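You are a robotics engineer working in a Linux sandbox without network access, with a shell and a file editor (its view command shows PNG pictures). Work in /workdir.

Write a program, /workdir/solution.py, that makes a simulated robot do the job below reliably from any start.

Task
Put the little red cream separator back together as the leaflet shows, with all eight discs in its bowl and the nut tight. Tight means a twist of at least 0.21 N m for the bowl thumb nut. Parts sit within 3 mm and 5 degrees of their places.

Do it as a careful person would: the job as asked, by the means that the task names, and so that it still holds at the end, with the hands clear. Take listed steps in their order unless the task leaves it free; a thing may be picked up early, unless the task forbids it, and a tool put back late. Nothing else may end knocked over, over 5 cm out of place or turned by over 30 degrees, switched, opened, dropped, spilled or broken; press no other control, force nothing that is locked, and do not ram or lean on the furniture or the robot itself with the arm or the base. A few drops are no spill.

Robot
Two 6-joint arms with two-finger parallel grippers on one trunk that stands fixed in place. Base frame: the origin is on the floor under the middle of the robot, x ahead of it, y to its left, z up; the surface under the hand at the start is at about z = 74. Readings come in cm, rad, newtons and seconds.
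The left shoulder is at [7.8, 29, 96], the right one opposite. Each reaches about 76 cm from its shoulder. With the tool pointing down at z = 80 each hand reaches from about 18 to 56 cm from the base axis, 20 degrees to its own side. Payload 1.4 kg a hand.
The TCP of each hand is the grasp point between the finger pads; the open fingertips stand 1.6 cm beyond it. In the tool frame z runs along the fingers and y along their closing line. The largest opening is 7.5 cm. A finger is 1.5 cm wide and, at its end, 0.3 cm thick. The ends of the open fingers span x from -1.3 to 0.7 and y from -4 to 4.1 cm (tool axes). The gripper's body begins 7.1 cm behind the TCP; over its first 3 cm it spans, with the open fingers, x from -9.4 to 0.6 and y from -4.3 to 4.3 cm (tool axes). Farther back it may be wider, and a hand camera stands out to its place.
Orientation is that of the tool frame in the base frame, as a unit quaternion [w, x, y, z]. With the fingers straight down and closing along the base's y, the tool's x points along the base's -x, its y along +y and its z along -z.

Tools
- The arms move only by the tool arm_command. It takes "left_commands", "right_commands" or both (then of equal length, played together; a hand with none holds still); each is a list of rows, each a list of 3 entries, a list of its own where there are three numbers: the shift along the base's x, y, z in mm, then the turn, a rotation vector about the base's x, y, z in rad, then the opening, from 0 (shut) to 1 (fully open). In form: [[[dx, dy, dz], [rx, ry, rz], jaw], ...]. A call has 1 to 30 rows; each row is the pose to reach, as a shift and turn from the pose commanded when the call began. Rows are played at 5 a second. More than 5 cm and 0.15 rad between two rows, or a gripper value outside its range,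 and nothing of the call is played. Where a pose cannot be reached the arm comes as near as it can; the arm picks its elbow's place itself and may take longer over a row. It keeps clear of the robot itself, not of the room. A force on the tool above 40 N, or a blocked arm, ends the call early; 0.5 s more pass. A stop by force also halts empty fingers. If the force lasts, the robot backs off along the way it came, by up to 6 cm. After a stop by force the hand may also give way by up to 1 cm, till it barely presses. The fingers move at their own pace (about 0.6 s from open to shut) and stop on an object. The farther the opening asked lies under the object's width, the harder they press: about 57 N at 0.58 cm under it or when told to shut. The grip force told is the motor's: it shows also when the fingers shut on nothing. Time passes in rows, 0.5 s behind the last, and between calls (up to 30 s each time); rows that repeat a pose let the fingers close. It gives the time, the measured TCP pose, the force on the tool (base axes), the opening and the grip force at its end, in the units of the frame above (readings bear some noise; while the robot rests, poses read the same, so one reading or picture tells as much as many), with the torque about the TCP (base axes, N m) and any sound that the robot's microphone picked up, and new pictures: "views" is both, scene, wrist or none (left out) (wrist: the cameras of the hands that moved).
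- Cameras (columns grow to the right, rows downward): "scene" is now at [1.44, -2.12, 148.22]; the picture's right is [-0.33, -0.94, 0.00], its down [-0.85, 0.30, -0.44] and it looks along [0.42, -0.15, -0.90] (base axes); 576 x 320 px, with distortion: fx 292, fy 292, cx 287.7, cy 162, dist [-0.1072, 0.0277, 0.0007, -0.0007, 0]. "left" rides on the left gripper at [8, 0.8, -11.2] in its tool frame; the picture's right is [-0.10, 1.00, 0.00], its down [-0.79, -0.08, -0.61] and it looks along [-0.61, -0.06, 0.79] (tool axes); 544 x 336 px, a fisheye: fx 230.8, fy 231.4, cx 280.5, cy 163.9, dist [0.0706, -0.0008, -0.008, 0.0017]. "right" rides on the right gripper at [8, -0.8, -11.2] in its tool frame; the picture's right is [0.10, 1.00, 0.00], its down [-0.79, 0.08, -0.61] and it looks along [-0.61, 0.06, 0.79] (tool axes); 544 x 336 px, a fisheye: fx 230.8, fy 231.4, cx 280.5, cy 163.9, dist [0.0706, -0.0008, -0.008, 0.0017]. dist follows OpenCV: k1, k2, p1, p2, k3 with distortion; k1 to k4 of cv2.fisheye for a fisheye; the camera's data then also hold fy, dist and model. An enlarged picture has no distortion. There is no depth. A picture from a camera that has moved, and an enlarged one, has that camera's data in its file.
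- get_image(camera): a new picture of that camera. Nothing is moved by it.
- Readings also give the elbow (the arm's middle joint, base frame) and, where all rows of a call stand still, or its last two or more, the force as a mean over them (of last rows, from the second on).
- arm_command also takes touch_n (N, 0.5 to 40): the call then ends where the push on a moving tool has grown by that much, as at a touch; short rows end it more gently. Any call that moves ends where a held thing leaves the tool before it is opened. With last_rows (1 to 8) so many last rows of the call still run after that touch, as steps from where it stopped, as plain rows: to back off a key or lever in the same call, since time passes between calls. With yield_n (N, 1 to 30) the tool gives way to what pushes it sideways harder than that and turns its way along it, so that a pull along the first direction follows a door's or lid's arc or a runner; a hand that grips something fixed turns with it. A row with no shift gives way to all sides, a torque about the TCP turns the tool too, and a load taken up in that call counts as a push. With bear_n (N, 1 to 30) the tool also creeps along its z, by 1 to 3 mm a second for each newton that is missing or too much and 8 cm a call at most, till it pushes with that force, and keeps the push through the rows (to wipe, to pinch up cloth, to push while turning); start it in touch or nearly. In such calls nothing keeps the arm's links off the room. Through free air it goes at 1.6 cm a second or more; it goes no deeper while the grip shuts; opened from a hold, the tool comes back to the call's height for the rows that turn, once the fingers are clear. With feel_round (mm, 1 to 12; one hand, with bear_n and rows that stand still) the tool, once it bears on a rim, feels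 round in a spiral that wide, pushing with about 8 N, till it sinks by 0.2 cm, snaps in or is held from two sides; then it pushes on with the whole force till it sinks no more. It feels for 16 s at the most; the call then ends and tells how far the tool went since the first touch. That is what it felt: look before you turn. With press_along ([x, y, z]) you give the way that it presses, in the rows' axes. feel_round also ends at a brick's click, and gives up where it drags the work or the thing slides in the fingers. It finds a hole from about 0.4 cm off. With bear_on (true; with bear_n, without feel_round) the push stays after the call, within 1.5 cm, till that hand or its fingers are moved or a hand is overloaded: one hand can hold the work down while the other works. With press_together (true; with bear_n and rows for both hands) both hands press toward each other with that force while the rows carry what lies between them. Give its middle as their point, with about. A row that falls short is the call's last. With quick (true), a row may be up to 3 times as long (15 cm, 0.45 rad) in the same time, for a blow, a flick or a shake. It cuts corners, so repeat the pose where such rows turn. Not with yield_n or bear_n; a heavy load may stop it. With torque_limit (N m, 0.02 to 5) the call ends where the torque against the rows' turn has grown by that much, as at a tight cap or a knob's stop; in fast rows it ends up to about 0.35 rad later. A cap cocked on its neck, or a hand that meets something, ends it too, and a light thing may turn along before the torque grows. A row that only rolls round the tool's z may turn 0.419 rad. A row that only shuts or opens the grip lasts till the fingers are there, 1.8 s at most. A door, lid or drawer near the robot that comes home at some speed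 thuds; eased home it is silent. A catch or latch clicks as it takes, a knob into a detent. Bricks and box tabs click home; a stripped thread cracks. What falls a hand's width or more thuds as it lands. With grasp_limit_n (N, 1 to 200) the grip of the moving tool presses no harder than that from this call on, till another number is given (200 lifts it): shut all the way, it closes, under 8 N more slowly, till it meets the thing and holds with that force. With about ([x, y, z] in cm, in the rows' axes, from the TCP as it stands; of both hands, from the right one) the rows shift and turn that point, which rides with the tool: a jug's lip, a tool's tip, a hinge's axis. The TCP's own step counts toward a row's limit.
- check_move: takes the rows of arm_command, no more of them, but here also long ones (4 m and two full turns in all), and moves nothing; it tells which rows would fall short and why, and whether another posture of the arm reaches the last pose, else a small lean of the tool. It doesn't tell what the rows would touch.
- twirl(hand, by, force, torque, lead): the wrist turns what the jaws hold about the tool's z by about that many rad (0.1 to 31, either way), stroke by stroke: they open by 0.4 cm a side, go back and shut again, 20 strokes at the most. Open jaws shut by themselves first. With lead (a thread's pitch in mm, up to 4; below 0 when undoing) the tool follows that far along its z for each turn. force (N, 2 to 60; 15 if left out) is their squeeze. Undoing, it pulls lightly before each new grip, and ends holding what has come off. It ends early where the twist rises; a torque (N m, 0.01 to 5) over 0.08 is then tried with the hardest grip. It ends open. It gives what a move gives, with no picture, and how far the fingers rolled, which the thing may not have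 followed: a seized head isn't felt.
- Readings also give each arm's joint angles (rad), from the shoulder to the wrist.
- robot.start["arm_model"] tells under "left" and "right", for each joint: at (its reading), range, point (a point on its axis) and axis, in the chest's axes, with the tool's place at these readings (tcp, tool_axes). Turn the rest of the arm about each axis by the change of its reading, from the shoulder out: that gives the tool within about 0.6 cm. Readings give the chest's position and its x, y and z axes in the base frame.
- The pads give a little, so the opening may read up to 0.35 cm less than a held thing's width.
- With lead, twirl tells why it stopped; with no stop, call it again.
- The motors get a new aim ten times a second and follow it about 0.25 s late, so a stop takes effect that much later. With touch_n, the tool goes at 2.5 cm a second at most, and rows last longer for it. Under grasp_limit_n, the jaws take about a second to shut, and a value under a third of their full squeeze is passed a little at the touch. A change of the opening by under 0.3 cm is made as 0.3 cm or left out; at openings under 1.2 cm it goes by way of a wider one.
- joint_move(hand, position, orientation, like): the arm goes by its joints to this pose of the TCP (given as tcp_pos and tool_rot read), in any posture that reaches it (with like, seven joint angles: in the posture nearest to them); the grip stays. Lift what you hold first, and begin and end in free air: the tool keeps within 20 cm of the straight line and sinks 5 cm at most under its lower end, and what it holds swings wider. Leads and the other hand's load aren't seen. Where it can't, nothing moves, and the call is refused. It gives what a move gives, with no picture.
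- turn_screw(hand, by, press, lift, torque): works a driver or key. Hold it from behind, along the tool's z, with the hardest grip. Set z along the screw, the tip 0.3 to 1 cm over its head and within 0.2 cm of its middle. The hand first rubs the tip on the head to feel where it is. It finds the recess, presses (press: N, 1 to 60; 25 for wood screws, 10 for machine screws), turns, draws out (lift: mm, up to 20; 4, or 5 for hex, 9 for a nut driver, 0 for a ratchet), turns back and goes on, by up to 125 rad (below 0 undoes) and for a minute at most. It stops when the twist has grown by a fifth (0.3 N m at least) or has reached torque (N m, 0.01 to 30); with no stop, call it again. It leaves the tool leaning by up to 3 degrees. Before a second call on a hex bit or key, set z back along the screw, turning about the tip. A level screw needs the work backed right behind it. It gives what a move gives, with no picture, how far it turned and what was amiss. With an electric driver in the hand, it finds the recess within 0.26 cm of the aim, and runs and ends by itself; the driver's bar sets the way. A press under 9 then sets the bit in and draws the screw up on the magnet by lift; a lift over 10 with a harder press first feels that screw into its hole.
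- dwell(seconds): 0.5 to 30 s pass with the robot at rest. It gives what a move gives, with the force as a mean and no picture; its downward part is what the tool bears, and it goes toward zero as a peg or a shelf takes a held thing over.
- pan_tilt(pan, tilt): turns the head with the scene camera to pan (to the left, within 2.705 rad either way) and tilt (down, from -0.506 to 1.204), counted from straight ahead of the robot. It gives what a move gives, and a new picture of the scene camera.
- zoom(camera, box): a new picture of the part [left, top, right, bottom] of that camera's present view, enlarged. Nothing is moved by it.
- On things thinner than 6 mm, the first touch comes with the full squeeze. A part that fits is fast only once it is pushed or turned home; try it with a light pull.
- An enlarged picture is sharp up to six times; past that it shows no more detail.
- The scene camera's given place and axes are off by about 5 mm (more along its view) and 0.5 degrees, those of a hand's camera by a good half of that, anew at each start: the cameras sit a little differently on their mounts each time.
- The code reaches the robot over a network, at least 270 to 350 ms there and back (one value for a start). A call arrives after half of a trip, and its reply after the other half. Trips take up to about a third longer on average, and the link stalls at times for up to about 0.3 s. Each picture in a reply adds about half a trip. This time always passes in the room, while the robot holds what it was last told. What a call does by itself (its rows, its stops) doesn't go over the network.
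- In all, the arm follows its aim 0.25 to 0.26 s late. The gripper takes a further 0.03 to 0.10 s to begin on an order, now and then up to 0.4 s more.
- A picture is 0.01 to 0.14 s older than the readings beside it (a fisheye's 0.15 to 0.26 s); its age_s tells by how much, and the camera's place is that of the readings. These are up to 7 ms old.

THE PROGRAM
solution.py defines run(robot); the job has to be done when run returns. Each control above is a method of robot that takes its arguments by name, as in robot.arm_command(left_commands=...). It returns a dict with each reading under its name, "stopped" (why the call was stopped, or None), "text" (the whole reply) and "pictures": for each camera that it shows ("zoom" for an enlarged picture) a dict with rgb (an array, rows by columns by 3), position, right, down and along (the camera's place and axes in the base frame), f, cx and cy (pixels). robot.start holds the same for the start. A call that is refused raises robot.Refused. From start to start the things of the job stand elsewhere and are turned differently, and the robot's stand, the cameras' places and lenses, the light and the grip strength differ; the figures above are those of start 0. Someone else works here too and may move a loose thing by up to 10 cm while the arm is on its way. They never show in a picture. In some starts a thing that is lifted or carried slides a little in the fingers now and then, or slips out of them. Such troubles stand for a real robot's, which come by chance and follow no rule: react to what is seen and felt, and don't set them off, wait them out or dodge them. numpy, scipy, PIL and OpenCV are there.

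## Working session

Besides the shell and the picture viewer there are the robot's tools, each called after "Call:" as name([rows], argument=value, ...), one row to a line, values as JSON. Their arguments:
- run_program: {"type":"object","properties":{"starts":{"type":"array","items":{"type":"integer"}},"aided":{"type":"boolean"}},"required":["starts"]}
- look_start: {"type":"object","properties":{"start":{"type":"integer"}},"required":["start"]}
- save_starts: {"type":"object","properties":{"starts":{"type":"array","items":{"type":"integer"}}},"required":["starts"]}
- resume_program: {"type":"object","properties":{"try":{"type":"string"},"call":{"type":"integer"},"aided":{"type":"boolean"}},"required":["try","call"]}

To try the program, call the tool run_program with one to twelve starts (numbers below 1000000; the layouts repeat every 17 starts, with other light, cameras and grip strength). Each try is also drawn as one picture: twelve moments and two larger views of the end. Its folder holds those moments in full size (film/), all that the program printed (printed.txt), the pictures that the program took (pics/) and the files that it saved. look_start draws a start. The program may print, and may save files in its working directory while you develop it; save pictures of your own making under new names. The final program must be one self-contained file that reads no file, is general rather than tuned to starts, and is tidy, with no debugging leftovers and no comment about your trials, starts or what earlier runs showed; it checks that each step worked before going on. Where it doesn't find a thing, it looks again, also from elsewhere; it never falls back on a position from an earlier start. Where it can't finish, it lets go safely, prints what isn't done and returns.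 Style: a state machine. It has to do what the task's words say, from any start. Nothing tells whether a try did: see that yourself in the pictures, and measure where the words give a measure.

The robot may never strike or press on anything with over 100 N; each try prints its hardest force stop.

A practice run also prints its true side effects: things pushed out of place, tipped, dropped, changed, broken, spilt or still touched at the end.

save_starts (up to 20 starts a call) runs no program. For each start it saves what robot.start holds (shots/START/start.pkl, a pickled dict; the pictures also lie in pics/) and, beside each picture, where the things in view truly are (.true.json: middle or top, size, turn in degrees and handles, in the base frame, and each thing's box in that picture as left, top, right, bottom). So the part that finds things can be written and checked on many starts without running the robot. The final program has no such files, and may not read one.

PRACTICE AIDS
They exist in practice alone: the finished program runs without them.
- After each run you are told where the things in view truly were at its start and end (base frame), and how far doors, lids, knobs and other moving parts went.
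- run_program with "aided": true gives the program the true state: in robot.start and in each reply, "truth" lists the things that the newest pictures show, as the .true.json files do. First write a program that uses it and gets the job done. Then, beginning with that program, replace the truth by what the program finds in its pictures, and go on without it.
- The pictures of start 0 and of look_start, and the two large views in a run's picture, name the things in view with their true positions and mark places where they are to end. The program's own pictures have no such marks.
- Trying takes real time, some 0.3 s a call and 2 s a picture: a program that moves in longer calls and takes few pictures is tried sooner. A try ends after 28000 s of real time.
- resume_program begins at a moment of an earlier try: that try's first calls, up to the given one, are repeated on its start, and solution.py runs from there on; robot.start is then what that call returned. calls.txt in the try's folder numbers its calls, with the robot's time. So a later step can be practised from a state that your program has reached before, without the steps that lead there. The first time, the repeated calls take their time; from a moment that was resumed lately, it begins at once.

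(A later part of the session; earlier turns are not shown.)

```bash
cd /workdir; cat dev/src/g_job.py
```

```text
# ---------------------------------------------------------------- the job

class Failure(Exception):
    """The job can't go on."""


def lined_up(T, target, keep_bearing):
    """The target, turned about its axis to be nearest to the pose unless its bearing matters."""
    return target if keep_bearing else pose(target[:3, 3], swing(T[:3, 2], target[:3, 2]) @ T[:3, :3])


class Job:
    """A state machine: each state is a method that returns the next state."""

    def __init__(self, robot):
        self.robot = robot
        self.world = World(robot)
        self.steps = list(STEPS)
        self.arm = self.part = self.plan = None
        self.load = None            # the held part, in the tool frame
        self.stroke = None          # tool poses round the nut
        self.attempts, self.failed_plans, self.grip_higher = 0, [], 0.0

    def note(self, *what):
        pass

    @property
    def step(self):
        return self.steps[0]

    @property
    def grip(self):
        return GRIPS[self.step.kind]

    @property
    def tower(self):
        return [part for part in self.world.parts if part.seated]

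    @property
    def support(self):
        return self.world.of_kind(self.step.on)[0]

    @property
    def held(self):
        pieces = self.load.pieces
        if self.part.kind is RING and self.arm.width < 5.4:     # it is squashed between the fingers
            across, squash = self.plan.hold[:3, 1], 1 - (self.arm.width + 0.15) / (2 * RING.shape.radius)
            pieces = [(RING.shape, pose(rotation=np.eye(3) - squash * np.outer(across, across)))]
        return Body(pieces, self.arm.tool @ self.load.T)

    def seat(self, height=0.0):
        """Where the part of this step belongs, or a pose that much higher."""
        seat = self.support.T @ pose(UP * (self.step.height + height))
        if self.step.bearing is not None:
            seat = seat @ spin(yaw_of(self.world.stand.T) + self.step.bearing - yaw_of(seat))
        return seat

    def clear_height(self):
        """Height over the seat at which the part passes over the tower."""
        return max(part.top for part in self.tower) - self.seat()[2, 3] + 1.2

    def tool_over_seat(self, height):
        return lined_up(self.held.T, self.seat(height), self.step.bearing is not None) @ inverse(self.load.T)

    def lowest(self):
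        """How near over its seat the fingertips let the held part come."""
        if self.step.floor is None:
            return 0.0
        under = self.held.position[2] - apply(self.arm.tool, finger_points(self.arm.width))[:, 2].min()
        return self.step.floor + max(under, 0)

    def can_insert(self):
        """Tells whether the hand, as it now holds the part, has reach and room at the seat."""
        tools = np.array([self.tool_over_seat(height) for height in (self.lowest(), self.step.mouth + 0.8)])
        fingers = apply_all(tools, finger_points(self.arm.width))
        gaps = np.minimum(hand_clearance(self.world, self.arm, tools, self.arm.width, self.tower),
                          clearance(self.world, fingers) + 0.3)
        self.note("room", gaps.round(2), self.arm.joints_for(tools)[1].round(2))
        return gaps.min() > -0.2 and self.arm.joints_for(tools)[1].min() > -0.03

    def grips(self):
        """Tells by the opening whether the fingers are shut on the part."""
        width = self.arm.width
        return 2.35 < width < 5.95 if self.part.kind is RING else -0.45 < width - self.grip.width < 0.25

    def on_tower(self):
        return np.linalg.norm((self.part.position - self.world.stand.position)[:2]) < 3

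    def grip_pose(self):
        """The tool's pose at the part, with the fingertips clear of what lies under the part."""
        goal = self.part.T @ self.plan.hold
        tips = apply(goal, finger_points(self.grip.width))[:, 2].min()
        floor = self.seat(0.12)[2, 3] if self.on_tower() else MAT - 0.1
        return raised(goal, max(floor - tips, 0) + self.grip_higher)

    def setback(self, what):
        """Counts an attempt at this step that has failed."""
        self.note("setback", what)
        self.attempts += 1
        if self.attempts > 11:
            raise Failure(f"the {self.step.kind.name} {what}")

    # ------------------------------------------------------------ moves

    def travel(self, arm, goal, **options):
        if arm.move(route(self.world, arm, goal, self.load if arm is self.arm else None), **options):
            raise Blocked

    def park(self, arm):
        if np.linalg.norm((arm.tool - arm.parked())[:3, 3]) > 3:
            self.travel(arm, arm.parked())

    def take_over(self, arm):
        """Makes this arm the one that works."""
        for other in self.world.arms:
            if other is not arm:
                self.arm = other
                self.park(other)
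        self.arm = arm
        if not arm.calibrated:
            self.calibrate(arm)

    def calibrate(self, arm):
        """Looks at the table from a few sides to learn the arm's errors."""
        stand, side = self.world.stand.position, np.sign(arm.turret[1])
        height = max(body.top for body in self.world.bodies()) + 10
        fingers_found, views = False, 0
        for aside, back, turned, tilt in ((22, 8, 25, 15), (5, 9, -20, 25), (15, 14, 0, 20), (10, 5, 10, 30)):
            way = (stand + [0, side * aside, 0] - arm.turret) * [1, 1, 0]
            place = arm.turret * [1, 1, 0] + unit(way) * min(np.linalg.norm(way) - back, 44) + UP * height
            heading = np.arctan2(way[1], way[0]) - side * turned * DEG
            arm.move(route(self.world, arm, pose(place, tool_axes(heading, tilt * DEG))), FULL_OPENING)
            fingers_found = fingers_found or arm.find_fingers()
            views += fingers_found and self.world.locate_camera(arm.look_round())
            if views == 2:
                arm.calibrated = True
                return
        raise Failure(f"the {arm.side} hand's camera can't find its bearings")

    def lower(self, height, speed=SLOW):
        """Lowers the held part to a height over its seat; the soft arm limits the push.  Returns the height reached."""
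        self.arm.move([(self.tool_over_seat(height), True, speed)], free=False)
        self.note("descend", height, twist_to(self.tool_over_seat(0), self.arm.tool))
        return (self.held.position - self.seat()[:3, 3])[2]

    def let_go(self, arm, opening, rise):
        """Opens the hand and draws it up."""
        arm.set_opening(opening, 2)
        arm.move([(raised(arm.tool, 1.5), True, SLOW), (raised(arm.tool, rise), True, BRISK)])

    # ------------------------------------------------------------ measurements

    def measure_held(self):
        """Measures the tower and the held part in one picture.  Returns whether both were seen."""
        world, arm = self.world, self.arm
        if not self.grips():
            raise Slipped
        rim = [part for part in self.tower if part.kind.shape.radius > 5][-1]
        crown = rim.points()
        picture = arm.look(np.vstack([self.held.points(), crown[crown[:, 2] > rim.top - 0.5]]))
        fits = [world.observe(picture, part, [self.held]) for part in dict.fromkeys([rim, self.support, self.tower[-1]])]
        pivot = apply(arm.tool, self.plan.contact)
        for scale in (1, 3):
            prior = spread(np.array([0.2, 0.04, 0.2]) * scale, np.array([1, 3, 1]) * scale * DEG, arm.tool[:3, :3])
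            fit = match(picture, [self.held], world.screens(picture, [self.held]), pivot, prior, tries=3)
            if fit.support > GOOD_FIT:
                self.load.T = inverse(arm.tool) @ motion(fit.twist, pivot) @ self.held.T
                break
        self.note("measure", picture, fits, fit)
        return fit.support > GOOD_FIT and any(fit.support > GOOD_FIT for fit in fits)

    def measure_placed(self):
        """Measures the part that was let go.  Returns how far it is off its seat, or None if it isn't seen."""
        world, part = self.world, self.part
        rim = [other for other in self.tower if other.kind.shape.radius > 5][-1]
        crown = rim.points()
        picture = self.arm.look(np.vstack([part.points(), crown[crown[:, 2] > rim.top - 0.5]]))
        if part in world.parts:
            world.parts.remove(part)
        for mark in dict.fromkeys([rim, self.support, self.tower[-1]]):
            world.observe(picture, mark, [part])
        world.parts.append(part)
        for scale in (1, 3):
            turns = 3 * DEG if len(part.pieces) > 1 else 0.01 * DEG
            noise = spread(np.array([0.12, 0.12, 0.25]) * scale, [2 * DEG * scale, 2 * DEG * scale, turns])
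            world.belief.renew(part, noise, self.support.rates(part.position))
            fit = world.observe(picture, part, tries=3)
            if fit.support > GOOD_FIT:
                break
        miss = twist_to(lined_up(part.T, self.seat(), self.step.bearing is not None), part.T)
        self.note("verify", picture, fit, miss)
        return miss if fit.support > GOOD_FIT else None

    # ------------------------------------------------------------ states: finding the parts

    def survey(self):
        world = self.world
        for arm in world.arms:
            arm.move([(arm.parked(), False, FAST)])
        for pan in (-0.15, 0.5, -0.8):
            for guess in search(world.head.aim(pan, 1.0), STAND, pose((45, 0, MAT)), (30, 55), 2):
                centre = guess[:3, 3]
                pictures = [world.head.look(centre + [1, 0, 1], 60)]
                world.admit(world.sightings(pictures[0], STAND, centre, (6, 6), False))
                if world.parts:
                    world.stand.seated = True
                    pictures += [world.head.look(centre + [1, aside, 1], 60) for aside in (27, -32)]
                    world.find_in(pictures, centre, (28, 56))
                    return self.look_elsewhere if world.missing() else self.choose
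        raise Failure("the stand is not found")

    def look_around(self):
        """Looks for a lost part near its last place."""
        if self.part in self.world.parts:
            self.world.take_out(self.part)
        self.park(self.arm)
        centre = self.part.position * [1, 1, 0] + UP * MAT
        picture = self.world.head.look(centre, 50)
        found = self.world.find_in([picture], centre, (14, 14))
        self.note("around", picture, found)
        return self.choose if found else self.look_elsewhere

    def look_elsewhere(self):
        world = self.world
        for offset in ((-14, 34), (14, 34), (-14, -42), (12, -42), (-14, 0), (14, 0), (0, 58), (0, -64)):
            centre = world.stand.position + (*offset, 1)
            if world.find_in([world.head.look(centre, 60)], centre, (20, 30)):
                return self.choose
        raise Failure("not found: " + ", ".join(kind.name for kind in world.missing()))

    # ------------------------------------------------------------ states: taking a part to its seat

    def choose(self):
        """Picks the part, the arm and the grip for the next step."""
        if not self.steps:
            return self.finish
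        world, step = self.world, self.step
        parts = [part for part in world.of_kind(step.kind) if not part.seated]
        self.part = min(parts, key=lambda part: np.linalg.norm(part.position - world.stand.position))
        lowest = 0.0 if step.floor is None else step.floor + self.grip.depth - self.grip.height
        plans = [best_plan(world, arm, self.part, self.seat(lowest), self.clear_height() - lowest + 0.5, self.tower,
                           step.bearing is not None, self.failed_plans) for arm in world.arms]
        if not any(plans):
            raise Failure(f"no arm can bring the {step.kind.name} to its place")
        self.plan = min(filter(None, plans), key=lambda plan: plan.cost + (plan.arm is not self.arm))
        ready = self.plan.arm.calibrated
        self.take_over(self.plan.arm)
        return self.approach if ready else self.choose

    def approach(self):
        """Brings the open hand over the part and measures where that is."""
        world, arm, part = self.world, self.arm, self.part
        self.travel(arm, raised(part.T @ self.plan.hold, pick_rise(part)), opening=self.grip.opening)
        picture = arm.look(part.points())
        fit = world.observe(picture, part, tries=3)
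        self.note("approach", picture, fit)
        if fit.support < GOOD_FIT:
            self.setback("is not where it was")
            self.failed_plans.append(self.plan)
            return self.look_around
        return self.grasp

    def grasp(self):
        world, arm, part, grip = self.world, self.arm, self.part, self.grip
        goal = self.grip_pose()
        high, low = [part.T @ raised(self.plan.hold, height)
                     for height in (pick_rise(part) - 0.5, part.kind.shape.height - grip.height + grip.depth + 0.4)]
        if arm.move([(high, True, BRISK), (low, True, BRISK)]):
            raise Blocked
        arm.settle(low, (0.2, 0.6))
        arm.move([(goal, True, 0.8)], free=False)
        self.note("descend", twist_to(goal, arm.tool))
        if arm.tool[2, 3] - goal[2, 3] < 0.7:
            arm.settle(goal, (0.12, 0.2), 2)
            self.note("at grip", twist_to(goal, arm.tool))
            arm.set_opening(0, 2, grasp_limit_n=grip.force)
            self.note("closed", arm.width)
            if self.grips():
                return self.lift
            self.grip_higher += 0.15 if arm.width > grip.width else -0.1
        self.setback("can't be gripped")
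        self.failed_plans.append(self.plan)
        self.let_go(arm, grip.opening, pick_rise(part))
        world.belief.loosen(part, world.resting_spread(part, True))
        return self.choose

    def lift(self):
        world, arm, part = self.world, self.arm, self.part
        world.take_out(part)
        contact = self.plan.contact
        slip = apply(inverse(arm.tool) @ part.T @ self.plan.hold, contact) - contact
        self.load = Body(part.pieces, pose(slip * [1, 0, 1]) @ inverse(self.plan.hold))
        askew = sizes(twist_to(part.T, lined_up(part.T, self.seat(), self.step.bearing is not None)))
        nearly_seated = np.all(askew < (0.7, self.step.mouth + 0.3, 10 * DEG))
        arm.move([(raised(arm.tool, 0.8 if nearly_seated else pick_rise(part)), True, 1.0)])
        self.note("lifted", arm.width)
        if not self.grips():
            raise Slipped
        return self.aim if nearly_seated else self.carry

    def carry(self):
        target = lined_up(self.plan.target, self.seat(self.clear_height()), self.step.bearing is not None)
        self.travel(self.arm, target @ inverse(self.load.T))
        return self.align

    def align(self):
        """Lines the part up with its seat and brings it to just over the seat's mouth."""
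        if not (self.measure_held() and self.can_insert()):
            self.setback("is not held fit for its seat")
            return self.put_back
        self.arm.move([(self.tool_over_seat(self.clear_height() - 0.3), True, SLOW),
                       (self.tool_over_seat(self.step.mouth + 0.8), True, 1.0)])
        return self.aim

    def aim(self):
        height = self.step.mouth + 0.8
        for _ in range(3):
            self.measure_held()
            if not self.can_insert():
                self.setback("sits badly in the fingers")
                return self.put_back
            miss = twist_to(self.held.T, self.tool_over_seat(height) @ self.load.T)
            self.arm.settle(self.tool_over_seat(height), (0.07, 0.35))
            self.note("aim", miss, twist_to(self.held.T, self.tool_over_seat(height) @ self.load.T))
            if np.linalg.norm(miss[:2]) < 0.4 and np.linalg.norm(miss[3:]) < 3 * DEG:
                break
        return self.insert

    def insert(self):
        """Lowers the part.  Where it lands on a rim, it is lifted and aimed anew."""
        step = self.step
        if step.floor is None:
            stages = [(-0.5, np.clip(step.mouth / 2, 0.35, 0.6))]
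        else:
            stages = [(self.lowest(), self.lowest() + 0.9)]
        if step.mouth - 1.1 > stages[0][0] + 0.5:
            stages.insert(0, (step.mouth - 1.1, step.mouth - 0.5))
        for (height, bar), speed in zip(stages, (SLOW, 1.0)):
            reached = self.lower(height, speed)
            if reached > bar:
                self.setback("does not go onto its seat")
                self.arm.move([(self.tool_over_seat(max(step.mouth, reached) + 0.8), True, SLOW)])
                return self.aim
        if step.kind is RING:
            self.arm.settle(self.tool_over_seat(height), (0.1, 0.2), 2)
            self.note("settled", twist_to(self.tool_over_seat(0), self.arm.tool))
        return self.release

    def release(self):
        self.part.T = lined_up(self.held.T, self.seat(), False)
        rise = max(self.clear_height() + 0.5 - (self.held.position - self.part.position)[2], pick_rise(self.part))
        self.load = None
        self.let_go(self.arm, self.grip.opening, rise)
        return self.verify

    def verify(self):
        """Looks whether the part sits on its seat; if not, it is taken up again."""
        miss = self.measure_placed()
        if miss is None:
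            self.setback("is not seen on its seat")
            return self.look_around
        if np.any(sizes(miss) > (0.3, self.step.play, self.step.lean * DEG)):
            self.setback("does not sit right")
            return self.choose
        return self.brace if self.part.kind is NUT else self.next_step

    def next_step(self):
        self.part.seated = True
        self.attempts, self.failed_plans, self.grip_higher = 0, [], 0.0
        self.steps.pop(0)
        return self.choose

    # ------------------------------------------------------------ states: tightening the nut

    def nut_frame(self):
        """The pose of the nut for which the fingers are set; they cover it all along the thread."""
        return self.seat(0.2 - THREAD)

    def brace(self):
        """One hand takes hold of the hood, for the bowl spins freely on its spindle."""
        world, hood = self.world, self.world.of_kind(HOOD)[0]
        best = best_brace(world, hood, self.nut_frame(), self.tower + [self.part])
        if not best:
            raise Failure("the hands can't get at the bowl to tighten the nut")
        arm, hold, turner = best
        self.note("brace", arm.side, angle_between(hold[:3, 2], -UP) / DEG)
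        if not turner.calibrated:
            self.take_over(turner)
        self.take_over(arm)
        for height in (5.0, 2.0):
            self.travel(arm, raised(hood.T @ hold, height), opening=FULL_OPENING)
            picture = arm.look(np.vstack([hood.points(), self.part.points(), raised(hood.T, -3)[:3, 3]]))
            fits = [world.observe(picture, part, tries=3) for part in (world.stand, hood)]
            self.note("hover", picture, fits)
        arm.move([(hood.T @ hold, True, 0.8)])
        arm.settle(hood.T @ hold, (0.08, 0.3))
        self.note("at grip", twist_to(hood.T @ hold, arm.tool))
        arm.set_opening(0, 2, grasp_limit_n=30)
        self.note("closed", arm.width, twist_to(hood.T @ hold, arm.tool))
        world.bracing = {arm: arm.tool}
        if abs(arm.width - GRIPS[HOOD].width) > 0.45:
            self.setback("can't be tightened: the bowl is not held")
            self.unbrace()
            return self.brace
        arm.move([(raised(hood.T @ hold, -1.0), True, SLOW)], free=False)
        self.note("descend", twist_to(hood.T @ hold, arm.tool))
        self.arm = turner
        return self.reach_nut

    def unbrace(self):
        arm, = self.world.bracing
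        arm.move([(arm.tool, True, SLOW)], free=False)
        self.let_go(arm, FULL_OPENING, 7.0)
        self.world.bracing = {}

    def reach_nut(self):
        _, self.stroke = best_stroke(self.world, self.arm, self.nut_frame(), self.tower + [self.part])
        if self.stroke is None:
            raise Failure("the hands can't get at the bowl to tighten the nut")
        self.note("stroke", self.arm.side, len(self.stroke), angle_between(self.stroke[0][:3, 2], -UP) / DEG)
        self.travel(self.arm, raised(self.nut_frame() @ self.stroke[0], 3.5), opening=self.grip.opening)
        self.measure_placed()
        return self.screw

    def twist(self, force, torque, speed, steps=None):
        """One stroke and the way back.  Returns the angle after which the torque was reached, or None."""
        arm, tools = self.arm, self.nut_frame() @ self.stroke[:steps]
        arm.move([(tools[0], True, 0.8)])
        arm.settle(tools[0], (0.12, 0.25), 2)
        arm.set_opening(0, 2, grasp_limit_n=force)
        self.note("closed", arm.width, arm.reply[arm.side + "_wrist_torque"])
        stopped = arm.move([(raised(tool, -0.5), True, speed) for tool in tools], free=False, torque_limit=torque)
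        reached = int(np.argmin([np.linalg.norm(twist_to(arm.tool, tool)[3:]) for tool in tools]))
        self.note("twist", reached, arm.reply[arm.side + "_wrist_torque"], twist_to(tools[reached], arm.tool),
                  arm.reply[next(iter(self.world.bracing)).side + "_wrist_torque"])
        arm.set_opening(self.grip.opening, 2)
        arm.move([(tool, True, FAST) for tool in tools[reached::-1]])
        return reached * 10 * DEG if stopped else None

    def screw(self):
        """Runs the nut down the thread."""
        for count in range(30):
            if self.twist(12, 0.15, FAST) is not None:
                break
            if count % 2 == 0:
                self.measure_placed()
        self.measure_placed()
        return self.tighten

    def tighten(self):
        for torque in (TIGHT, TIGHT):
            self.twist(35, torque, 1.0)
        self.measure_placed()
        self.arm.move([(raised(self.arm.tool, 4.0), True, BRISK)])
        self.park(self.arm)
        self.unbrace()
        return self.next_step

    # ------------------------------------------------------------ states: troubles and the end

    def recover(self):
        """The part has slipped out of the fingers."""
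        self.setback("keeps slipping out of the fingers")
        if self.load:
            self.part.T, self.load = self.held.T, None
        self.let_go(self.arm, self.grip.opening, 2.0)
        return self.look_around

    def back_off(self):
        """The arm has met something or its own limits."""
        self.setback("can't be reached")
        if self.world.bracing:
            self.let_go(self.arm, self.grip.opening, 4.0)
            self.park(self.arm)
            self.unbrace()
            return self.brace
        self.arm.move([(raised(self.arm.tool, 3.0), True, BRISK)])
        if self.load:
            return self.carry
        self.failed_plans.append(self.plan)
        return self.choose

    def put_back(self):
        """Sets the held part down where it was taken."""
        arm, part = self.arm, self.part
        goal = lined_up(part.T, part.T, True) @ inverse(self.load.T)
        arm.move(route(self.world, arm, raised(goal, pick_rise(part)), self.load))
        arm.settle(raised(goal, pick_rise(part)), (0.1, 0.4))
        arm.move([(goal, True, SLOW)], free=False)
        self.load = None
        self.let_go(arm, self.grip.opening, pick_rise(part))
        self.world.parts.append(part)
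        self.world.belief.loosen(part, self.world.resting_spread(part, True))
        self.failed_plans.append(self.plan)
        return self.choose

    def finish(self):
        for arm in self.world.arms:
            self.park(arm)
        return None


def run(robot):
    job = Job(robot)
    state = job.survey
    try:
        while state:
            try:
                state = state()
            except Slipped:
                state = job.recover
            except Blocked:
                state = job.back_off
    except Failure as failure:
        print("Not done:", failure)
```

```bash
cd /workdir; cat dev/src/c_parts.py dev/src/d_arm.py
```

```text
# ---------------------------------------------------------------- the parts

TABLE, MAT = 74.0, 74.9


def rod(radius, top, bottom=0.0):
    return Lathe([(0, bottom), (radius, bottom), (radius, top), (0, top)])


def stand_pieces():
    """The stand with its label, which is on the +x side."""
    body = Lathe([(0, 0), (6.78, 0), (6.78, 1.2), (5.6, 2), (5.2, 6), (5.2, 9), (4.6, 9), (4.6, 6), (1.1, 6),
                  (1.1, 6.4), (0.48, 6.4), (0.48, 7.55), (0.3, 7.8), (0, 7.8)], smooth=(3, 4, 7))
    arc = np.linspace(-32.2, 32.2, 13) * DEG
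    lower, upper = Lathe.revolve((5.58, 2.81), arc), Lathe.revolve((5.34, 5.22), -arc)
    return solid(body) + solid(Wire([*lower, *upper, lower[0]], 0.25))


def spout_pieces(height):
    """A spout with its tube along +x."""
    body = Lathe([(4.2, 0), (4.5, 0), (4.5, 0.7), (5.2, 0.7), (5.2, height - 0.05), (4.6, height), (4.6, 1.0),
                  (4.3, 1.0), (3.6, height - 1.2), (3.4, height - 1.2)], smooth=(1, 2, 6, 7))
    tube = Lathe([(0, 0), (0.94, 0), (0.8, 6.1), (0, 6.1)], smooth=(1,))
    return solid(body) + [(tube, pose((5.15, 0, 1.92), turn([0, 96.5 * DEG, 0])))]


def cone_pieces(top):
    return solid(Lathe([(0.75, 0.97), (2.3, 0), (2.42, 0), (2.42, 0.22), (1.1, 1.2)]
                       + [(1.1, top)] * (top > 1.2) + [(0.75, top)], smooth=(0, 1)))


PEG = solid(Lathe([(0, 0), (1.5, 0), (1.5, 1.2), (0.62, 1.2), (0.62, 2.7), (0.3, 3.0), (0, 3.0)]))
BARS = [(rod(0.38, 6.95), pose((3.47, side * 1.77, 0.62), turn([0, -90 * DEG, 0]))) for side in (-1, 1)]
SOCKET = solid(rod(1.4, 3.5))

COLOURS = {
    "red": lambda r, g, b: r > 1.7 * np.maximum(g, b),
    "blue": lambda r, g, b: b > 1.35 * r,
    "yellow": lambda r, g, b: (g > 1.55 * b) & (r < 1.6 * g),
    "white": lambda r, g, b: (g > 110) & (r < 1.3 * b) & (b < 1.15 * r),
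    "steel": lambda r, g, b: (r < 1.4 * b) & (b < 1.3 * r) & (g > 30),
    "black": lambda r, g, b: np.maximum(r, g) < 75,
}


@dataclass(eq=False)
class Kind:
    name: str
    pieces: list
    colour: str
    rest: float = 0.0       # height over the mat at which its holder bears it
    holder: list = None
    count: int = 1

    @property
    def shape(self):
        return self.pieces[0][0]


STAND = Kind("stand", stand_pieces(), "red")
BASE = Kind("bowl base", solid(Lathe(
    [(0, 0), (1.4, 0), (1.4, 1.8), (3.1, 1.8), (3.1, 2.4), (2.53, 2.4), (2.4, 2.8), (1.1, 2.8), (1.1, 3.7),
     (0.7, 3.7), (0.7, 9.58), (0.55, 9.77), (0, 9.77)])), "steel")
RING = Kind("bowl ring", solid(Lathe([(2.56, 0), (2.94, 0), (2.93, 0.35), (2.57, 0.35)])), "black", 1.0, BARS)
DISC = Kind("cone disc", cone_pieces(1.2), "steel", 1.2, PEG, 8)
DIVIDER = Kind("dividing disc", cone_pieces(2.2), "white", 1.2, PEG)
HOOD = Kind("bowl hood", solid(Lathe(
    [(0.73, 5.2), (2.65, 3.8), (2.65, 0), (2.95, 0), (2.95, 4), (1.6, 5.2), (1.6, 6), (0.73, 6)],
    smooth=(0, 1))), "steel")
NUT = Kind("thumb nut", solid(Lathe([(0.72, 0), (1.54, 0), (1.54, 1.1), (1.45, 1.2), (0.72, 1.2)], smooth=(3,))), "yellow")
SKIM_SPOUT = Kind("skim milk spout", spout_pieces(5.2), "blue")
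CREAM_SPOUT = Kind("cream spout", spout_pieces(4.2), "yellow")
CHAMBER = Kind("float chamber", solid(Lathe(
    [(0, 0), (4.5, 0), (4.5, 0.7), (5.2, 0.7), (5.2, 4.24), (4.57, 4.3), (4.57, 0.9), (3.2, 0.9), (3.2, 2.31),
     (2.97, 2.45), (2.95, 0.9), (0, 0.9)], smooth=(1, 2, 6, 7))), "white")
FLOAT = Kind("float", solid(Lathe(
    [(0, 0), (2.5, 0), (2.7, 0.15), (2.7, 0.82), (2.52, 1.02), (0.68, 1.02), (0.68, 2.05), (0.59, 2.2), (0, 2.2)],
    smooth=(1, 3, 4, 6))), "red")
TANK = Kind("tank", solid(Lathe(
    [(0, 0), (4.5, 0), (4.5, 0.7), (5.22, 0.7), (7.0, 3.6), (7.16, 8.55), (6.69, 8.55), (6.6, 3.8), (4.96, 0.9),
     (1.1, 0.9), (1.1, 3.3), (0.8, 3.3), (0.55, 2.8), (0.55, 0.9), (0, 0.9)], smooth=(1, 2, 4, 7, 9, 12, 13))), "steel")
PLUG = Kind("plug", solid(Lathe(
    [(0, 0), (0.49, 0), (0.49, 8.05), (1.07, 8.05), (1.07, 9.4), (0.87, 9.6), (0, 9.6)], smooth=(5,))),
    "black", 0.5, SOCKET)
KINDS = [STAND, SKIM_SPOUT, CREAM_SPOUT, TANK, CHAMBER, BASE, DIVIDER, DISC, HOOD, RING, FLOAT, PLUG, NUT]


# ---------------------------------------------------------------- the leaflet

@dataclass
class Grip:
    height: float           # of the contact on the part
    depth: float            # of the fingertips under the contact
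    width: float            # of what the fingers close on
    opening: float          # while they come and go
    force: float
    wall: float = 0.0       # radius of the wall that is pinched; 0 for a grip across the middle
    tilt: float = 12.0      # how far the tool best leans (degrees)


GRIPS = {
    BASE: Grip(7.4, 1.3, 1.4, 3.6, 40),
    RING: Grip(0.17, 0.5, 5.9, 6.9, 18),
    DISC: Grip(0.11, 0.7, 4.84, 6.2, 15),
    DIVIDER: Grip(0.11, 0.7, 4.84, 6.2, 15),
    HOOD: Grip(2.9, 1.3, 5.9, 7.5, 25),
    NUT: Grip(0.75, 0.5, 3.0, 4.3, 25, tilt=0),
    SKIM_SPOUT: Grip(4.2, 0.5, 0.6, 1.45, 40, wall=4.9),
    CREAM_SPOUT: Grip(3.2, 0.5, 0.6, 1.45, 40, wall=4.9),
    CHAMBER: Grip(3.2, 0.5, 0.6, 1.8, 40, wall=4.9),
    FLOAT: Grip(1.8, 0.5, 1.36, 2.8, 15, tilt=20),
    TANK: Grip(7.4, 1.3, 0.47, 2.4, 55, wall=6.92, tilt=35),
    PLUG: Grip(8.75, 1.0, 2.14, 3.8, 30, tilt=35),
}


@dataclass
class Step:
    kind: Kind
    on: Kind                # the part that guides it
    height: float           # of its seat over that part's foot
    mouth: float            # height over the seat at which it lands if it is out of line
    floor: float = None     # where the fingertips reach under the part: how low they may come over the seat
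    bearing: float = None   # direction of a spout's tube, from the stand's front
    play: float = 0.25      # how far it may seem to be over or under its seat
    lean: float = 4.0       # and how many degrees it may seem to lean there


STEPS = [
    Step(BASE, STAND, 6.4, 1.4),
    Step(RING, BASE, 2.4, 0.7, floor=0.1, play=0.14, lean=2.0),
    *[Step(DISC, BASE, 2.9 + 0.388 * k, 6.2 - 0.388 * k, floor=0.3, play=0.45) for k in range(8)],
    Step(DIVIDER, BASE, 6.0, 3.1, floor=0.3, play=0.45),
    Step(HOOD, BASE, 2.8, 3.4),
    Step(NUT, BASE, 9.7, 0.3, play=0.3),
    Step(SKIM_SPOUT, STAND, 8.3, 0.7, bearing=-60 * DEG),
    Step(CREAM_SPOUT, SKIM_SPOUT, 4.5, 0.7, bearing=60 * DEG),
    Step(CHAMBER, CREAM_SPOUT, 3.5, 0.7),
    Step(FLOAT, CHAMBER, 1.3, 1.1),
    Step(TANK, CHAMBER, 3.6, 0.7),
    Step(PLUG, TANK, 0.9, 2.4),
]
THREAD = 0.9        # how far the nut runs down from the top of the thread
TIGHT = 0.3         # N m


# ---------------------------------------------------------------- the gripper, in the tool frame

# The fingers' y counts outward from the pad.
FINGERTIP = np.array([(0.59, 1.18, -2.32), (0.55, 0.75, -1.19), (0.58, 0.27, 1.38), (0.52, 0.2, 1.58), (0.48, 0, 1.51),
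                      (-0.51, 0, 1.46), (-1.49, 0, 0.46), (-2.38, 0, -0.58)])
FINGER_ROOT = np.array([(0.8, 0, -5.7), (0.8, 2.6, -5.7), (-9.3, 0, -5.7), (-9.3, 2.0, -5.7)])
PALM = np.array(list(itertools.product((-9.4, 0.8), (-6, 6), (-5.7, -17))))


def pad_contact(depth, tilt):
    """The middle of the level line across the pads that lies this far over their lowest corner."""
    corner, *far_edge = FINGERTIP[4:] + [0, 0, 0.04]
    up, forward = -np.array([np.sin(tilt), 0, np.cos(tilt)]), np.array([-np.cos(tilt), 0, np.sin(tilt)])
    edge = np.array([corner, *far_edge]) - corner
    return corner + depth * up + forward * (np.interp(depth, edge @ up, edge @ forward) - depth * np.tan(tilt)) / 2


def both_fingers(points, opening):
    return [(points + [0, opening / 2, 0]) * [1, side, 1] for side in (-1, 1)]


def gripper_body(tool, opening, palm=True):
    corners = both_fingers(np.vstack([FINGERTIP, FINGER_ROOT]), opening) + [PALM] * palm
    return Body([(Block(points, 0.08), np.eye(4)) for points in corners], tool)


def finger_points(opening):
    """Points along the edges of the fingers."""
    tips = [(0.5, 0, 1.55), (0.5, 0.3, 1.55), (-0.5, 0, 1.5), (-0.5, 0.3, 1.5)]
    shares = np.array([0, 0.12, 0.25, 0.4, 0.55, 0.7, 0.85, 1])[:, None, None]
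    return np.concatenate(both_fingers((tips + shares * (FINGER_ROOT - tips)).reshape(-1, 3), opening))


def hand_balls(camera):
    """Centres and radii of balls that fill the gripper's body and its camera."""
    palm = [(x, y, -7.8, 1.5) for x in np.linspace(-8.2, -0.4, 4) for y in np.linspace(-4.8, 4.8, 5)]
    motor = [(-4.4, 0, z, 3.4) for z in (-11, -14, -17)]
    housing = camera[:3, 3] - 1.3 * camera[:3, 2]
    strut = [(*point, 0.8) for point in np.linspace((0, 0, -13), housing, 4)[:-1]]
    return np.array(palm + motor + strut + [(*housing, 2.0)])

# ---------------------------------------------------------------- the arms

JOINTS = [0, 1, 3, 4, 5, 6]
FULL_OPENING = 7.5
GREATEST_LEAD = np.array([1.5, 1.5, 3.0, 0.06, 0.06, 0.06])
FAST, BRISK, SLOW = 4.0, 1.5, 0.5       # cm per row


class Slipped(Exception):
    """What the hand held has left it."""


class Blocked(Exception):
    """An arm has not got to where it was sent."""


def tool_axes(heading, tilt):
    """Fingers down and closing level; they lean forward by tilt toward the heading."""
    angles = np.stack(np.broadcast_arrays(heading, -np.asarray(tilt)), -1)
    return Rotation.from_euler("ZY", angles).as_matrix() * [-1, 1, -1]


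def in_short_steps(poses):
    """All but the first of the poses, with more between those that are too far apart for one row."""
    steps = []
    for a, b in zip(poses, poses[1:]):
        twist = twist_to(a, b)
        count = 1 + int(max(np.linalg.norm(twist[:3]) / 4.8, np.linalg.norm(twist[3:]) / 0.145))
        steps += [motion(twist * (k + 1) / count, a[:3, 3]) @ a for k in range(count)]
    return steps


class Kinematics:
    """A turret, three parallel pitch joints, a side joint and a roll joint."""

    def __init__(self, model, chest):
        self.rest = np.array(model["at"])[JOINTS]
        self.limits = np.array(model["range"])[JOINTS]
        self.points = np.array(model["point"])[JOINTS] + chest
        self.axes = unit(np.array(model["axis"])[JOINTS])
        self.tool = pose(np.array(model["tcp"]) + chest, orthonormal(model["tool_axes"]))
        turret, shoulder, elbow, pitch, side, roll = self.points
        wrist = roll + self.axes[5] * ((side - roll) @ self.axes[5])
        self.wrist = apply(inverse(self.tool), wrist)
        self.links = np.linalg.norm([elbow - shoulder, pitch - elbow, wrist - pitch], axis=1)
        self.offset = np.linalg.norm((shoulder - turret)[:2])
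        self.zero, natural = self.angles(self.tool[None])[:2]
        self.signs = np.sign((natural[0] * self.axes).sum(1))
        self.limits[2, 0] = self.rest[2] - self.zero[0, 2] + 0.15      # keeps the elbow a little bent

    def angles(self, T):
        """Geometric joint angles of the tool poses, their axes, and how far the elbow is stretched."""
        wrist = T[:, :3, :3] @ self.wrist + T[:, :3, 3]
        fingers = T[:, :3, 2]
        out = unit((wrist - self.points[0]) * [1, 1, 0])
        across = np.cross(UP, out)
        pitch = np.arctan2((fingers * out).sum(1), fingers[:, 2]) % (2 * np.pi)
        link = np.sin(pitch)[:, None] * out + np.cos(pitch)[:, None] * UP
        hinge = np.cross(link, across)
        side = np.arcsin(np.clip((fingers * across).sum(1), -1, 1))
        roll = np.arctan2(-(T[:, :3, 1] * hinge).sum(1), (T[:, :3, 0] * hinge).sum(1))
        joint = wrist - self.links[2] * link
        r, z = ((joint - self.points[0]) * out).sum(1) - self.offset, joint[:, 2] - self.points[1, 2]
        upper, fore = self.links[:2]
        bend = np.arccos(np.clip((r * r + z * z - upper ** 2 - fore ** 2) / (2 * upper * fore), -1, 1))
        lift = np.arctan2(r, z) - np.arctan2(fore * np.sin(bend), upper + fore * np.cos(bend))
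        angles = np.stack([np.arctan2(out[:, 1], out[:, 0]), lift, bend, pitch - lift - bend, side, roll], 1)
        axes = np.stack([np.broadcast_to(UP, out.shape), across, across, across, hinge, fingers], 1)
        return angles, axes, upper + fore - np.hypot(r, z)

    def solve(self, T):
        """Joint angles for an array of tool poses, and their least margin to a limit (rad)."""
        angles, _, slack = self.angles(T)
        q = self.rest + self.signs * (angles - self.zero)
        q[:, 5] = wrap(q[:, 5])
        margin = np.minimum(q - self.limits[:, 0], self.limits[:, 1] - q).min(1)
        return q, np.minimum(margin, slack / 6 - 0.05)

    def forward(self, q):
        """Tool poses, joint axes and joint points for an array of joint angles."""
        D = np.tile(np.eye(4), (len(q), 1, 1))
        axes, points = [], []
        for axis, point, angle in zip(self.axes, self.points, (q - self.rest).T):
            axes.append(D[:, :3, :3] @ axis)
            points.append(D[:, :3, :3] @ point + D[:, :3, 3])
            R = turn(np.outer(angle, axis))
            D = D @ pose(point - R @ point, R)
        return D @ self.tool, np.stack(axes, 1), np.stack(points, 1)


class Calibration:
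    """The difference between an arm's readings and its true pose.

    The state holds, six numbers each: joint offsets, sag under weight, gear errors, backlash,
    the error of the arm's mount, and a local error that fades as the arm moves on.
    """
    LOCAL = np.r_[[0.08] * 3, [0.2 * DEG] * 3]

    def __init__(self, kinematics, belief):
        self.kinematics, self.belief = kinematics, belief
        sigma = np.r_[np.array([1.2, 1.5, 1.5, 2, 2, 2.5]) * DEG, np.array([0, 1, 1.2, 1.5, 1, 1]) * DEG,
                      [0.8 * DEG] * 6, [0.07 * DEG] * 6, [0.6] * 3, [1.0 * DEG] * 3, self.LOCAL]
        self.state = np.zeros(36)
        self.state[18:24] = -np.array([0.12, 0.04, 0.04, 0.04, 0, 0]) * DEG
        belief.renew(self, np.diag(sigma ** 2 + 1e-12))

    def correct(self, step):
        self.state += step

    def factors(self, q, direction):
        """What each group of joint errors is multiplied by, and the derivative of the tool's twist by the joints."""
        tool, axes, points = self.kinematics.forward(q)
        tcp = tool[:, None, :3, 3]
        masses = [(points[:, 1:3].mean(1), 1.2, 2), (points[:, 2:4].mean(1), 1.0, 3),
                  (points[:, 4], 0.5, 4), ((points[:, 5] + tcp[:, 0]) / 2, 1.0, 6)]
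        load = sum(mass * (np.cross(UP, centre[:, None] - points) * axes).sum(2) * (np.arange(6) < carriers)
                   for centre, mass, carriers in masses) / 40
        factors = np.stack(np.broadcast_arrays(1.0, load, q - [0, 0.5, 1.5, 0.7, 1.57, 0], direction), 1)
        return factors, np.concatenate([np.cross(axes, tcp - points), axes], 2).transpose(0, 2, 1)

    def true_poses(self, q, direction):
        bent = q + (self.factors(q, direction)[0] * self.state[:24].reshape(4, 6)).sum(1)
        poses = motion(self.state[24:30], self.kinematics.points[0]) @ self.kinematics.forward(bent)[0]
        return motion(self.state[30:], poses[:, :3, 3]) @ poses

    def rates(self, q, direction):
        """Derivative of the tool's twist by the state."""
        (factors,), (jacobian,) = self.factors(q[None], direction)
        lever = self.kinematics.forward(q[None])[0][0, :3, 3] - self.kinematics.points[0]
        return np.hstack([jacobian * factor for factor in factors] + [carried(lever), np.eye(6)])

    def travel(self, distance):
        keep = np.r_[np.ones(30), np.full(6, np.exp(-distance / 15))]
        self.state *= keep
        self.belief.renew(self, np.diag((1 - keep ** 2) * np.r_[np.zeros(30), self.LOCAL ** 2]), {self: np.diag(keep)})


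class Arm:
    """Moves one arm through true poses and keeps track of what it was told and where it is."""

    def __init__(self, robot, side, belief):
        self.robot, self.side = robot, side
        self.kinematics = Kinematics(robot.start["arm_model"][side], np.array(robot.start["chest position"]))
        self.calibration = Calibration(self.kinematics, belief)
        self.turret = self.kinematics.points[0]
        self.direction = np.zeros(6)
        self.q = None
        self.take_readings(robot.start)
        self.commanded, self.lead = self.read.copy(), np.zeros(6)
        self.jaw = 1.0
        self.lens = robot.start["pictures"][side]
        self.mount = self.told_mount = inverse(self.read) @ camera_pose(self.lens)
        self.calibrated = False

    def take_readings(self, reply):
        w, x, y, z = reply[self.side + "_tool_rot"]
        self.take_pose(pose(reply[self.side + "_tcp_pos"], Rotation.from_quat([x, y, z, w]).as_matrix()))
        self.reply, self.width = reply, reply[self.side + "_width"]

    def take_pose(self, read):
        q = self.kinematics.solve(read[None])[0][0]
        if self.q is not None:
            self.direction = np.clip(self.direction + (q - self.q) / 0.003, -1, 1)
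            change = twist_to(self.read, read)
            self.calibration.travel(np.linalg.norm(change[:3]) + 15 * np.linalg.norm(change[3:]))
        self.read, self.q = read, q

    @property
    def tool(self):
        """The true pose of the tool, as far as it is known."""
        return self.calibration.true_poses(self.q[None], self.direction)[0]

    @property
    def camera(self):
        return self.tool @ self.mount

    def balls(self, tools):
        """Centres, for each of the tool poses, and radii of balls that fill the hand and the wrist."""
        balls = hand_balls(self.mount)
        joints = self.kinematics.forward(self.kinematics.solve(tools)[0])[2]
        links = np.stack([joints[:, 4], joints[:, 3], (2 * joints[:, 3] + joints[:, 2]) / 3], 1)
        return np.concatenate([apply_all(tools, balls[:, :3]), links], 1), np.r_[balls[:, 3] + 0.3, [5.0] * 3]

    def camera_rates(self, pivot):
        rates = carried(pivot - self.tool[:3, 3]) @ self.calibration.rates(self.q, self.direction)
        return {self.calibration: rates}

    def look(self, points):
        """An enlarged picture of the hand camera that holds the points."""
        whole = Picture({**self.lens, "rgb": self.lens["rgb"][:8, :8]})
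        whole.T = self.camera
        height, width = self.lens["rgb"].shape[:2]
        pixels = whole.project(points).clip(0, [width, height])
        half = np.clip(np.ptp(pixels, axis=0).max() / 2 + 12, 100, height / 2 - 1)
        middle = np.clip((pixels.min(0) + pixels.max(0)) / 2, half, [width - half, height - half])
        box = np.r_[middle - half, middle + half].tolist()
        return self.still_picture(lambda: self.robot.zoom(camera=self.side, box=box)["pictures"]["zoom"])

    def look_round(self):
        return self.still_picture(lambda: self.robot.get_image(camera=self.side)["pictures"][self.side])

    def still_picture(self, take):
        """Takes a picture, and takes it again while the arm still swings."""
        for _ in range(5):
            data = take()
            drift = twist_to(self.read @ self.told_mount, camera_pose(data))
            if np.linalg.norm(drift[:3]) < 0.15 and np.linalg.norm(drift[3:]) < 0.45 * DEG:
                break
            self.take_readings(self.robot.dwell(seconds=0.5))
        self.take_pose(camera_pose(data) @ inverse(self.told_mount))
        picture = Picture(data)
        picture.T, picture.source = self.camera, self
        return picture

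    def find_fingers(self):
        """Learns where the camera sits on the gripper from the fingertips.  Returns whether they were found."""
        tips = both_fingers(FINGERTIP, self.width)
        picture = self.look(apply(self.tool, np.concatenate(tips)))
        picture.T = self.told_mount
        fingers = Body([(Wire(tip, 0.08), np.eye(4)) for tip in tips], np.eye(4))
        fit = match(picture, [fingers], [], np.zeros(3), spread(0.3, 0.2 * DEG), tries=5)
        if fit.support > 0.55:
            self.mount = inverse(motion(fit.twist, np.zeros(3))) @ self.told_mount
        return fit.support > 0.55

    def joints_for(self, goals, before=None):
        """The joint readings at which the tool truly has these poses, and their margins to the limits."""
        q, margin = self.kinematics.solve(goals)
        for _ in range(3):
            direction = 0.0 if before is None else np.clip(self.direction + (q - before) / 0.003, -1, 1)
            read = self.kinematics.forward(q)[0] @ inverse(self.calibration.true_poses(q, direction)) @ goals
            q, margin = self.kinematics.solve(read)
        return q, margin

    def leg(self, start, goal, straight):
        """Joint angles along a straight line or along the joints' own arcs."""
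        limits = self.kinematics.limits + [0.02, -0.02]
        end = np.clip(self.joints_for(goal[None], start)[0][0], *limits.T)
        first, last = self.kinematics.forward(np.array([start, end]))[0]
        twist = twist_to(first, last)
        count = 2 + int(np.linalg.norm(twist[:3]) + 20 * np.abs(end - start).max())
        shares = np.arange(1, count + 1)[:, None] / count
        if not straight:
            return start + shares * (end - start)
        line = np.array([motion(twist * share, first[:3, 3]) @ first for share in shares])
        return np.clip(self.kinematics.solve(line)[0], *limits.T)

    def trajectory(self, legs):
        """Joint angles, one set a row, along legs of (goal, straight, cm per row), with rounded corners."""
        path, pace = [self.q], []
        for goal, straight, speed in legs:
            q = self.leg(path[-1], goal, straight)
            path.extend(q)
            pace.extend([speed] * len(q))
        path = np.array(path)
        poses = self.kinematics.forward(path)[0]
        shifts = np.linalg.norm(np.diff(poses[:, :3, 3], axis=0), axis=1)
        turns = np.linalg.norm(rotation_vector(poses[1:, :3, :3] @ poses[:-1, :3, :3].transpose(0, 2, 1)), axis=1)
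        lengths = np.max([shifts, 30 * turns, 33 * np.abs(np.diff(path[:, :4], axis=0)).max(1)], 0) + 1e-6
        time = np.r_[0, np.cumsum(lengths / pace)]
        count = int(np.ceil(time[-1]))
        window = np.hanning(2 + int(np.clip(1.5 * min(max(pace), lengths.sum()) + 1, 1, 6)))[1:-1]
        moments = np.arange(2 - len(window), count + len(window)) * time[-1] / count
        return np.stack([np.convolve(np.interp(moments, time, column), window / window.sum(), "valid")
                         for column in path.T], 1)

    def play(self, poses, opening=None, **options):
        """Sends commanded poses.  Returns why the arm stopped early, or None."""
        if opening is not None:
            self.jaw = float(np.clip(opening / FULL_OPENING, 0, 1))
        poses = in_short_steps([self.commanded] + poses)
        for first in range(0, len(poses), 30):
            line = [self.commanded] + poses[first:first + 30]
            rows = [[(10 * twist[:3]).tolist(), twist[3:].tolist(), self.jaw]
                    for T in line[1:] for twist in [twist_to(self.commanded, T)]]
            self.take_readings(self.robot.arm_command(**{self.side + "_commands": rows}, **options))
            stopped = self.reply["stopped"] or ("out of reach" if "out of reach" in self.reply["text"] else None)
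            if stopped:
                self.commanded = self.nearest_on(line) if "row's line" in stopped else self.read.copy()
                if "left the tool" in stopped:
                    raise Slipped
                return stopped
            self.commanded = line[-1]
        return None

    def nearest_on(self, poses):
        """The pose along a line of poses that is nearest to the reading."""
        line = [motion(twist_to(a, b) * share, a[:3, 3]) @ a for a, b in zip(poses, poses[1:])
                for share in np.linspace(0, 1, 6)]
        return min(line, key=lambda T: np.linalg.norm(twist_to(T, self.read) * [1, 1, 1, 10, 10, 10]))

    def move(self, legs, opening=None, free=True, **options):
        """Follows the legs.  The commands lead by as much as the tool last trailed them in free air."""
        poses = self.kinematics.forward(self.trajectory(legs))[0]
        stopped = self.play(list(motion(self.lead, poses[:, :3, 3]) @ poses), opening, **options)
        if free and not stopped:
            self.take_lead()
        return stopped

    def take_lead(self):
        self.lead = np.clip(twist_to(self.read, self.commanded), -GREATEST_LEAD, GREATEST_LEAD)

    def settle(self, goal, tolerance, tries=4):
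        """Corrects the pose by the readings until it is within the tolerance (level, upright)."""
        free_lead = self.lead
        for remaining in range(tries, -1, -1):
            self.take_lead()
            if np.any(sizes(self.lead - free_lead) > (0.7, 1.3, 2.5 * DEG)):
                self.lead = free_lead
                raise Blocked
            miss = twist_to(self.tool, goal)
            if not remaining or np.all(sizes(miss) < (*tolerance, 1 * DEG)):
                return
            self.move([(pose(0.03 * unit(miss[:3])) @ goal, True, SLOW)], free=False)

    def set_opening(self, opening, rows=1, **options):
        return self.play([self.commanded] * rows, opening, **options)

    def parked(self):
        """A pose at the robot's side, out of the scene camera's view of the table."""
        heading = (40 if self.side == "left" else -78) * DEG
        return pose(self.turret * [1, 1, 0] + [26 * np.cos(heading), 26 * np.sin(heading), 104],
                    tool_axes(heading, 22 * DEG))


class Head:
    """The scene camera."""

    def __init__(self, robot, belief):
        self.robot, self.belief = robot, belief
        self.view = self.camera = None

    def correct(self, step):
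        self.camera = motion(step, self.camera[:3, 3]) @ self.camera

    def camera_rates(self, pivot):
        return {self: carried(pivot - self.camera[:3, 3])}

    def aim(self, pan, tilt):
        self.view = Picture(self.robot.pan_tilt(pan=pan, tilt=tilt)["pictures"]["scene"])
        self.view.source, self.camera = self, self.view.T
        self.belief.renew(self, spread([0.5, 0.5, 0.8], 0.5 * DEG, self.camera[:3, :3]))
        return self.view

    def look(self, point, width):
        """An enlarged picture that spans this width at the point.  The head turns if it has to."""
        self.view.T = self.camera
        if not self.view.shows(self.view.project(point), 25):
            way = point - self.camera[:3, 3]
            self.aim(0.7 * np.arctan2(way[1], way[0]), 1.0)
        span = self.view.focal[0] * width / np.linalg.norm(point - self.camera[:3, 3])
        half = self.view.size * span / self.view.size[0] / 2
        middle = np.clip(self.view.project(point), half, self.view.size - half)
        reply = self.robot.zoom(camera="scene", box=np.r_[middle - half, middle + half].tolist())
        picture = Picture(reply["pictures"]["zoom"])
        picture.T, picture.source = self.camera, self
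        return picture
```

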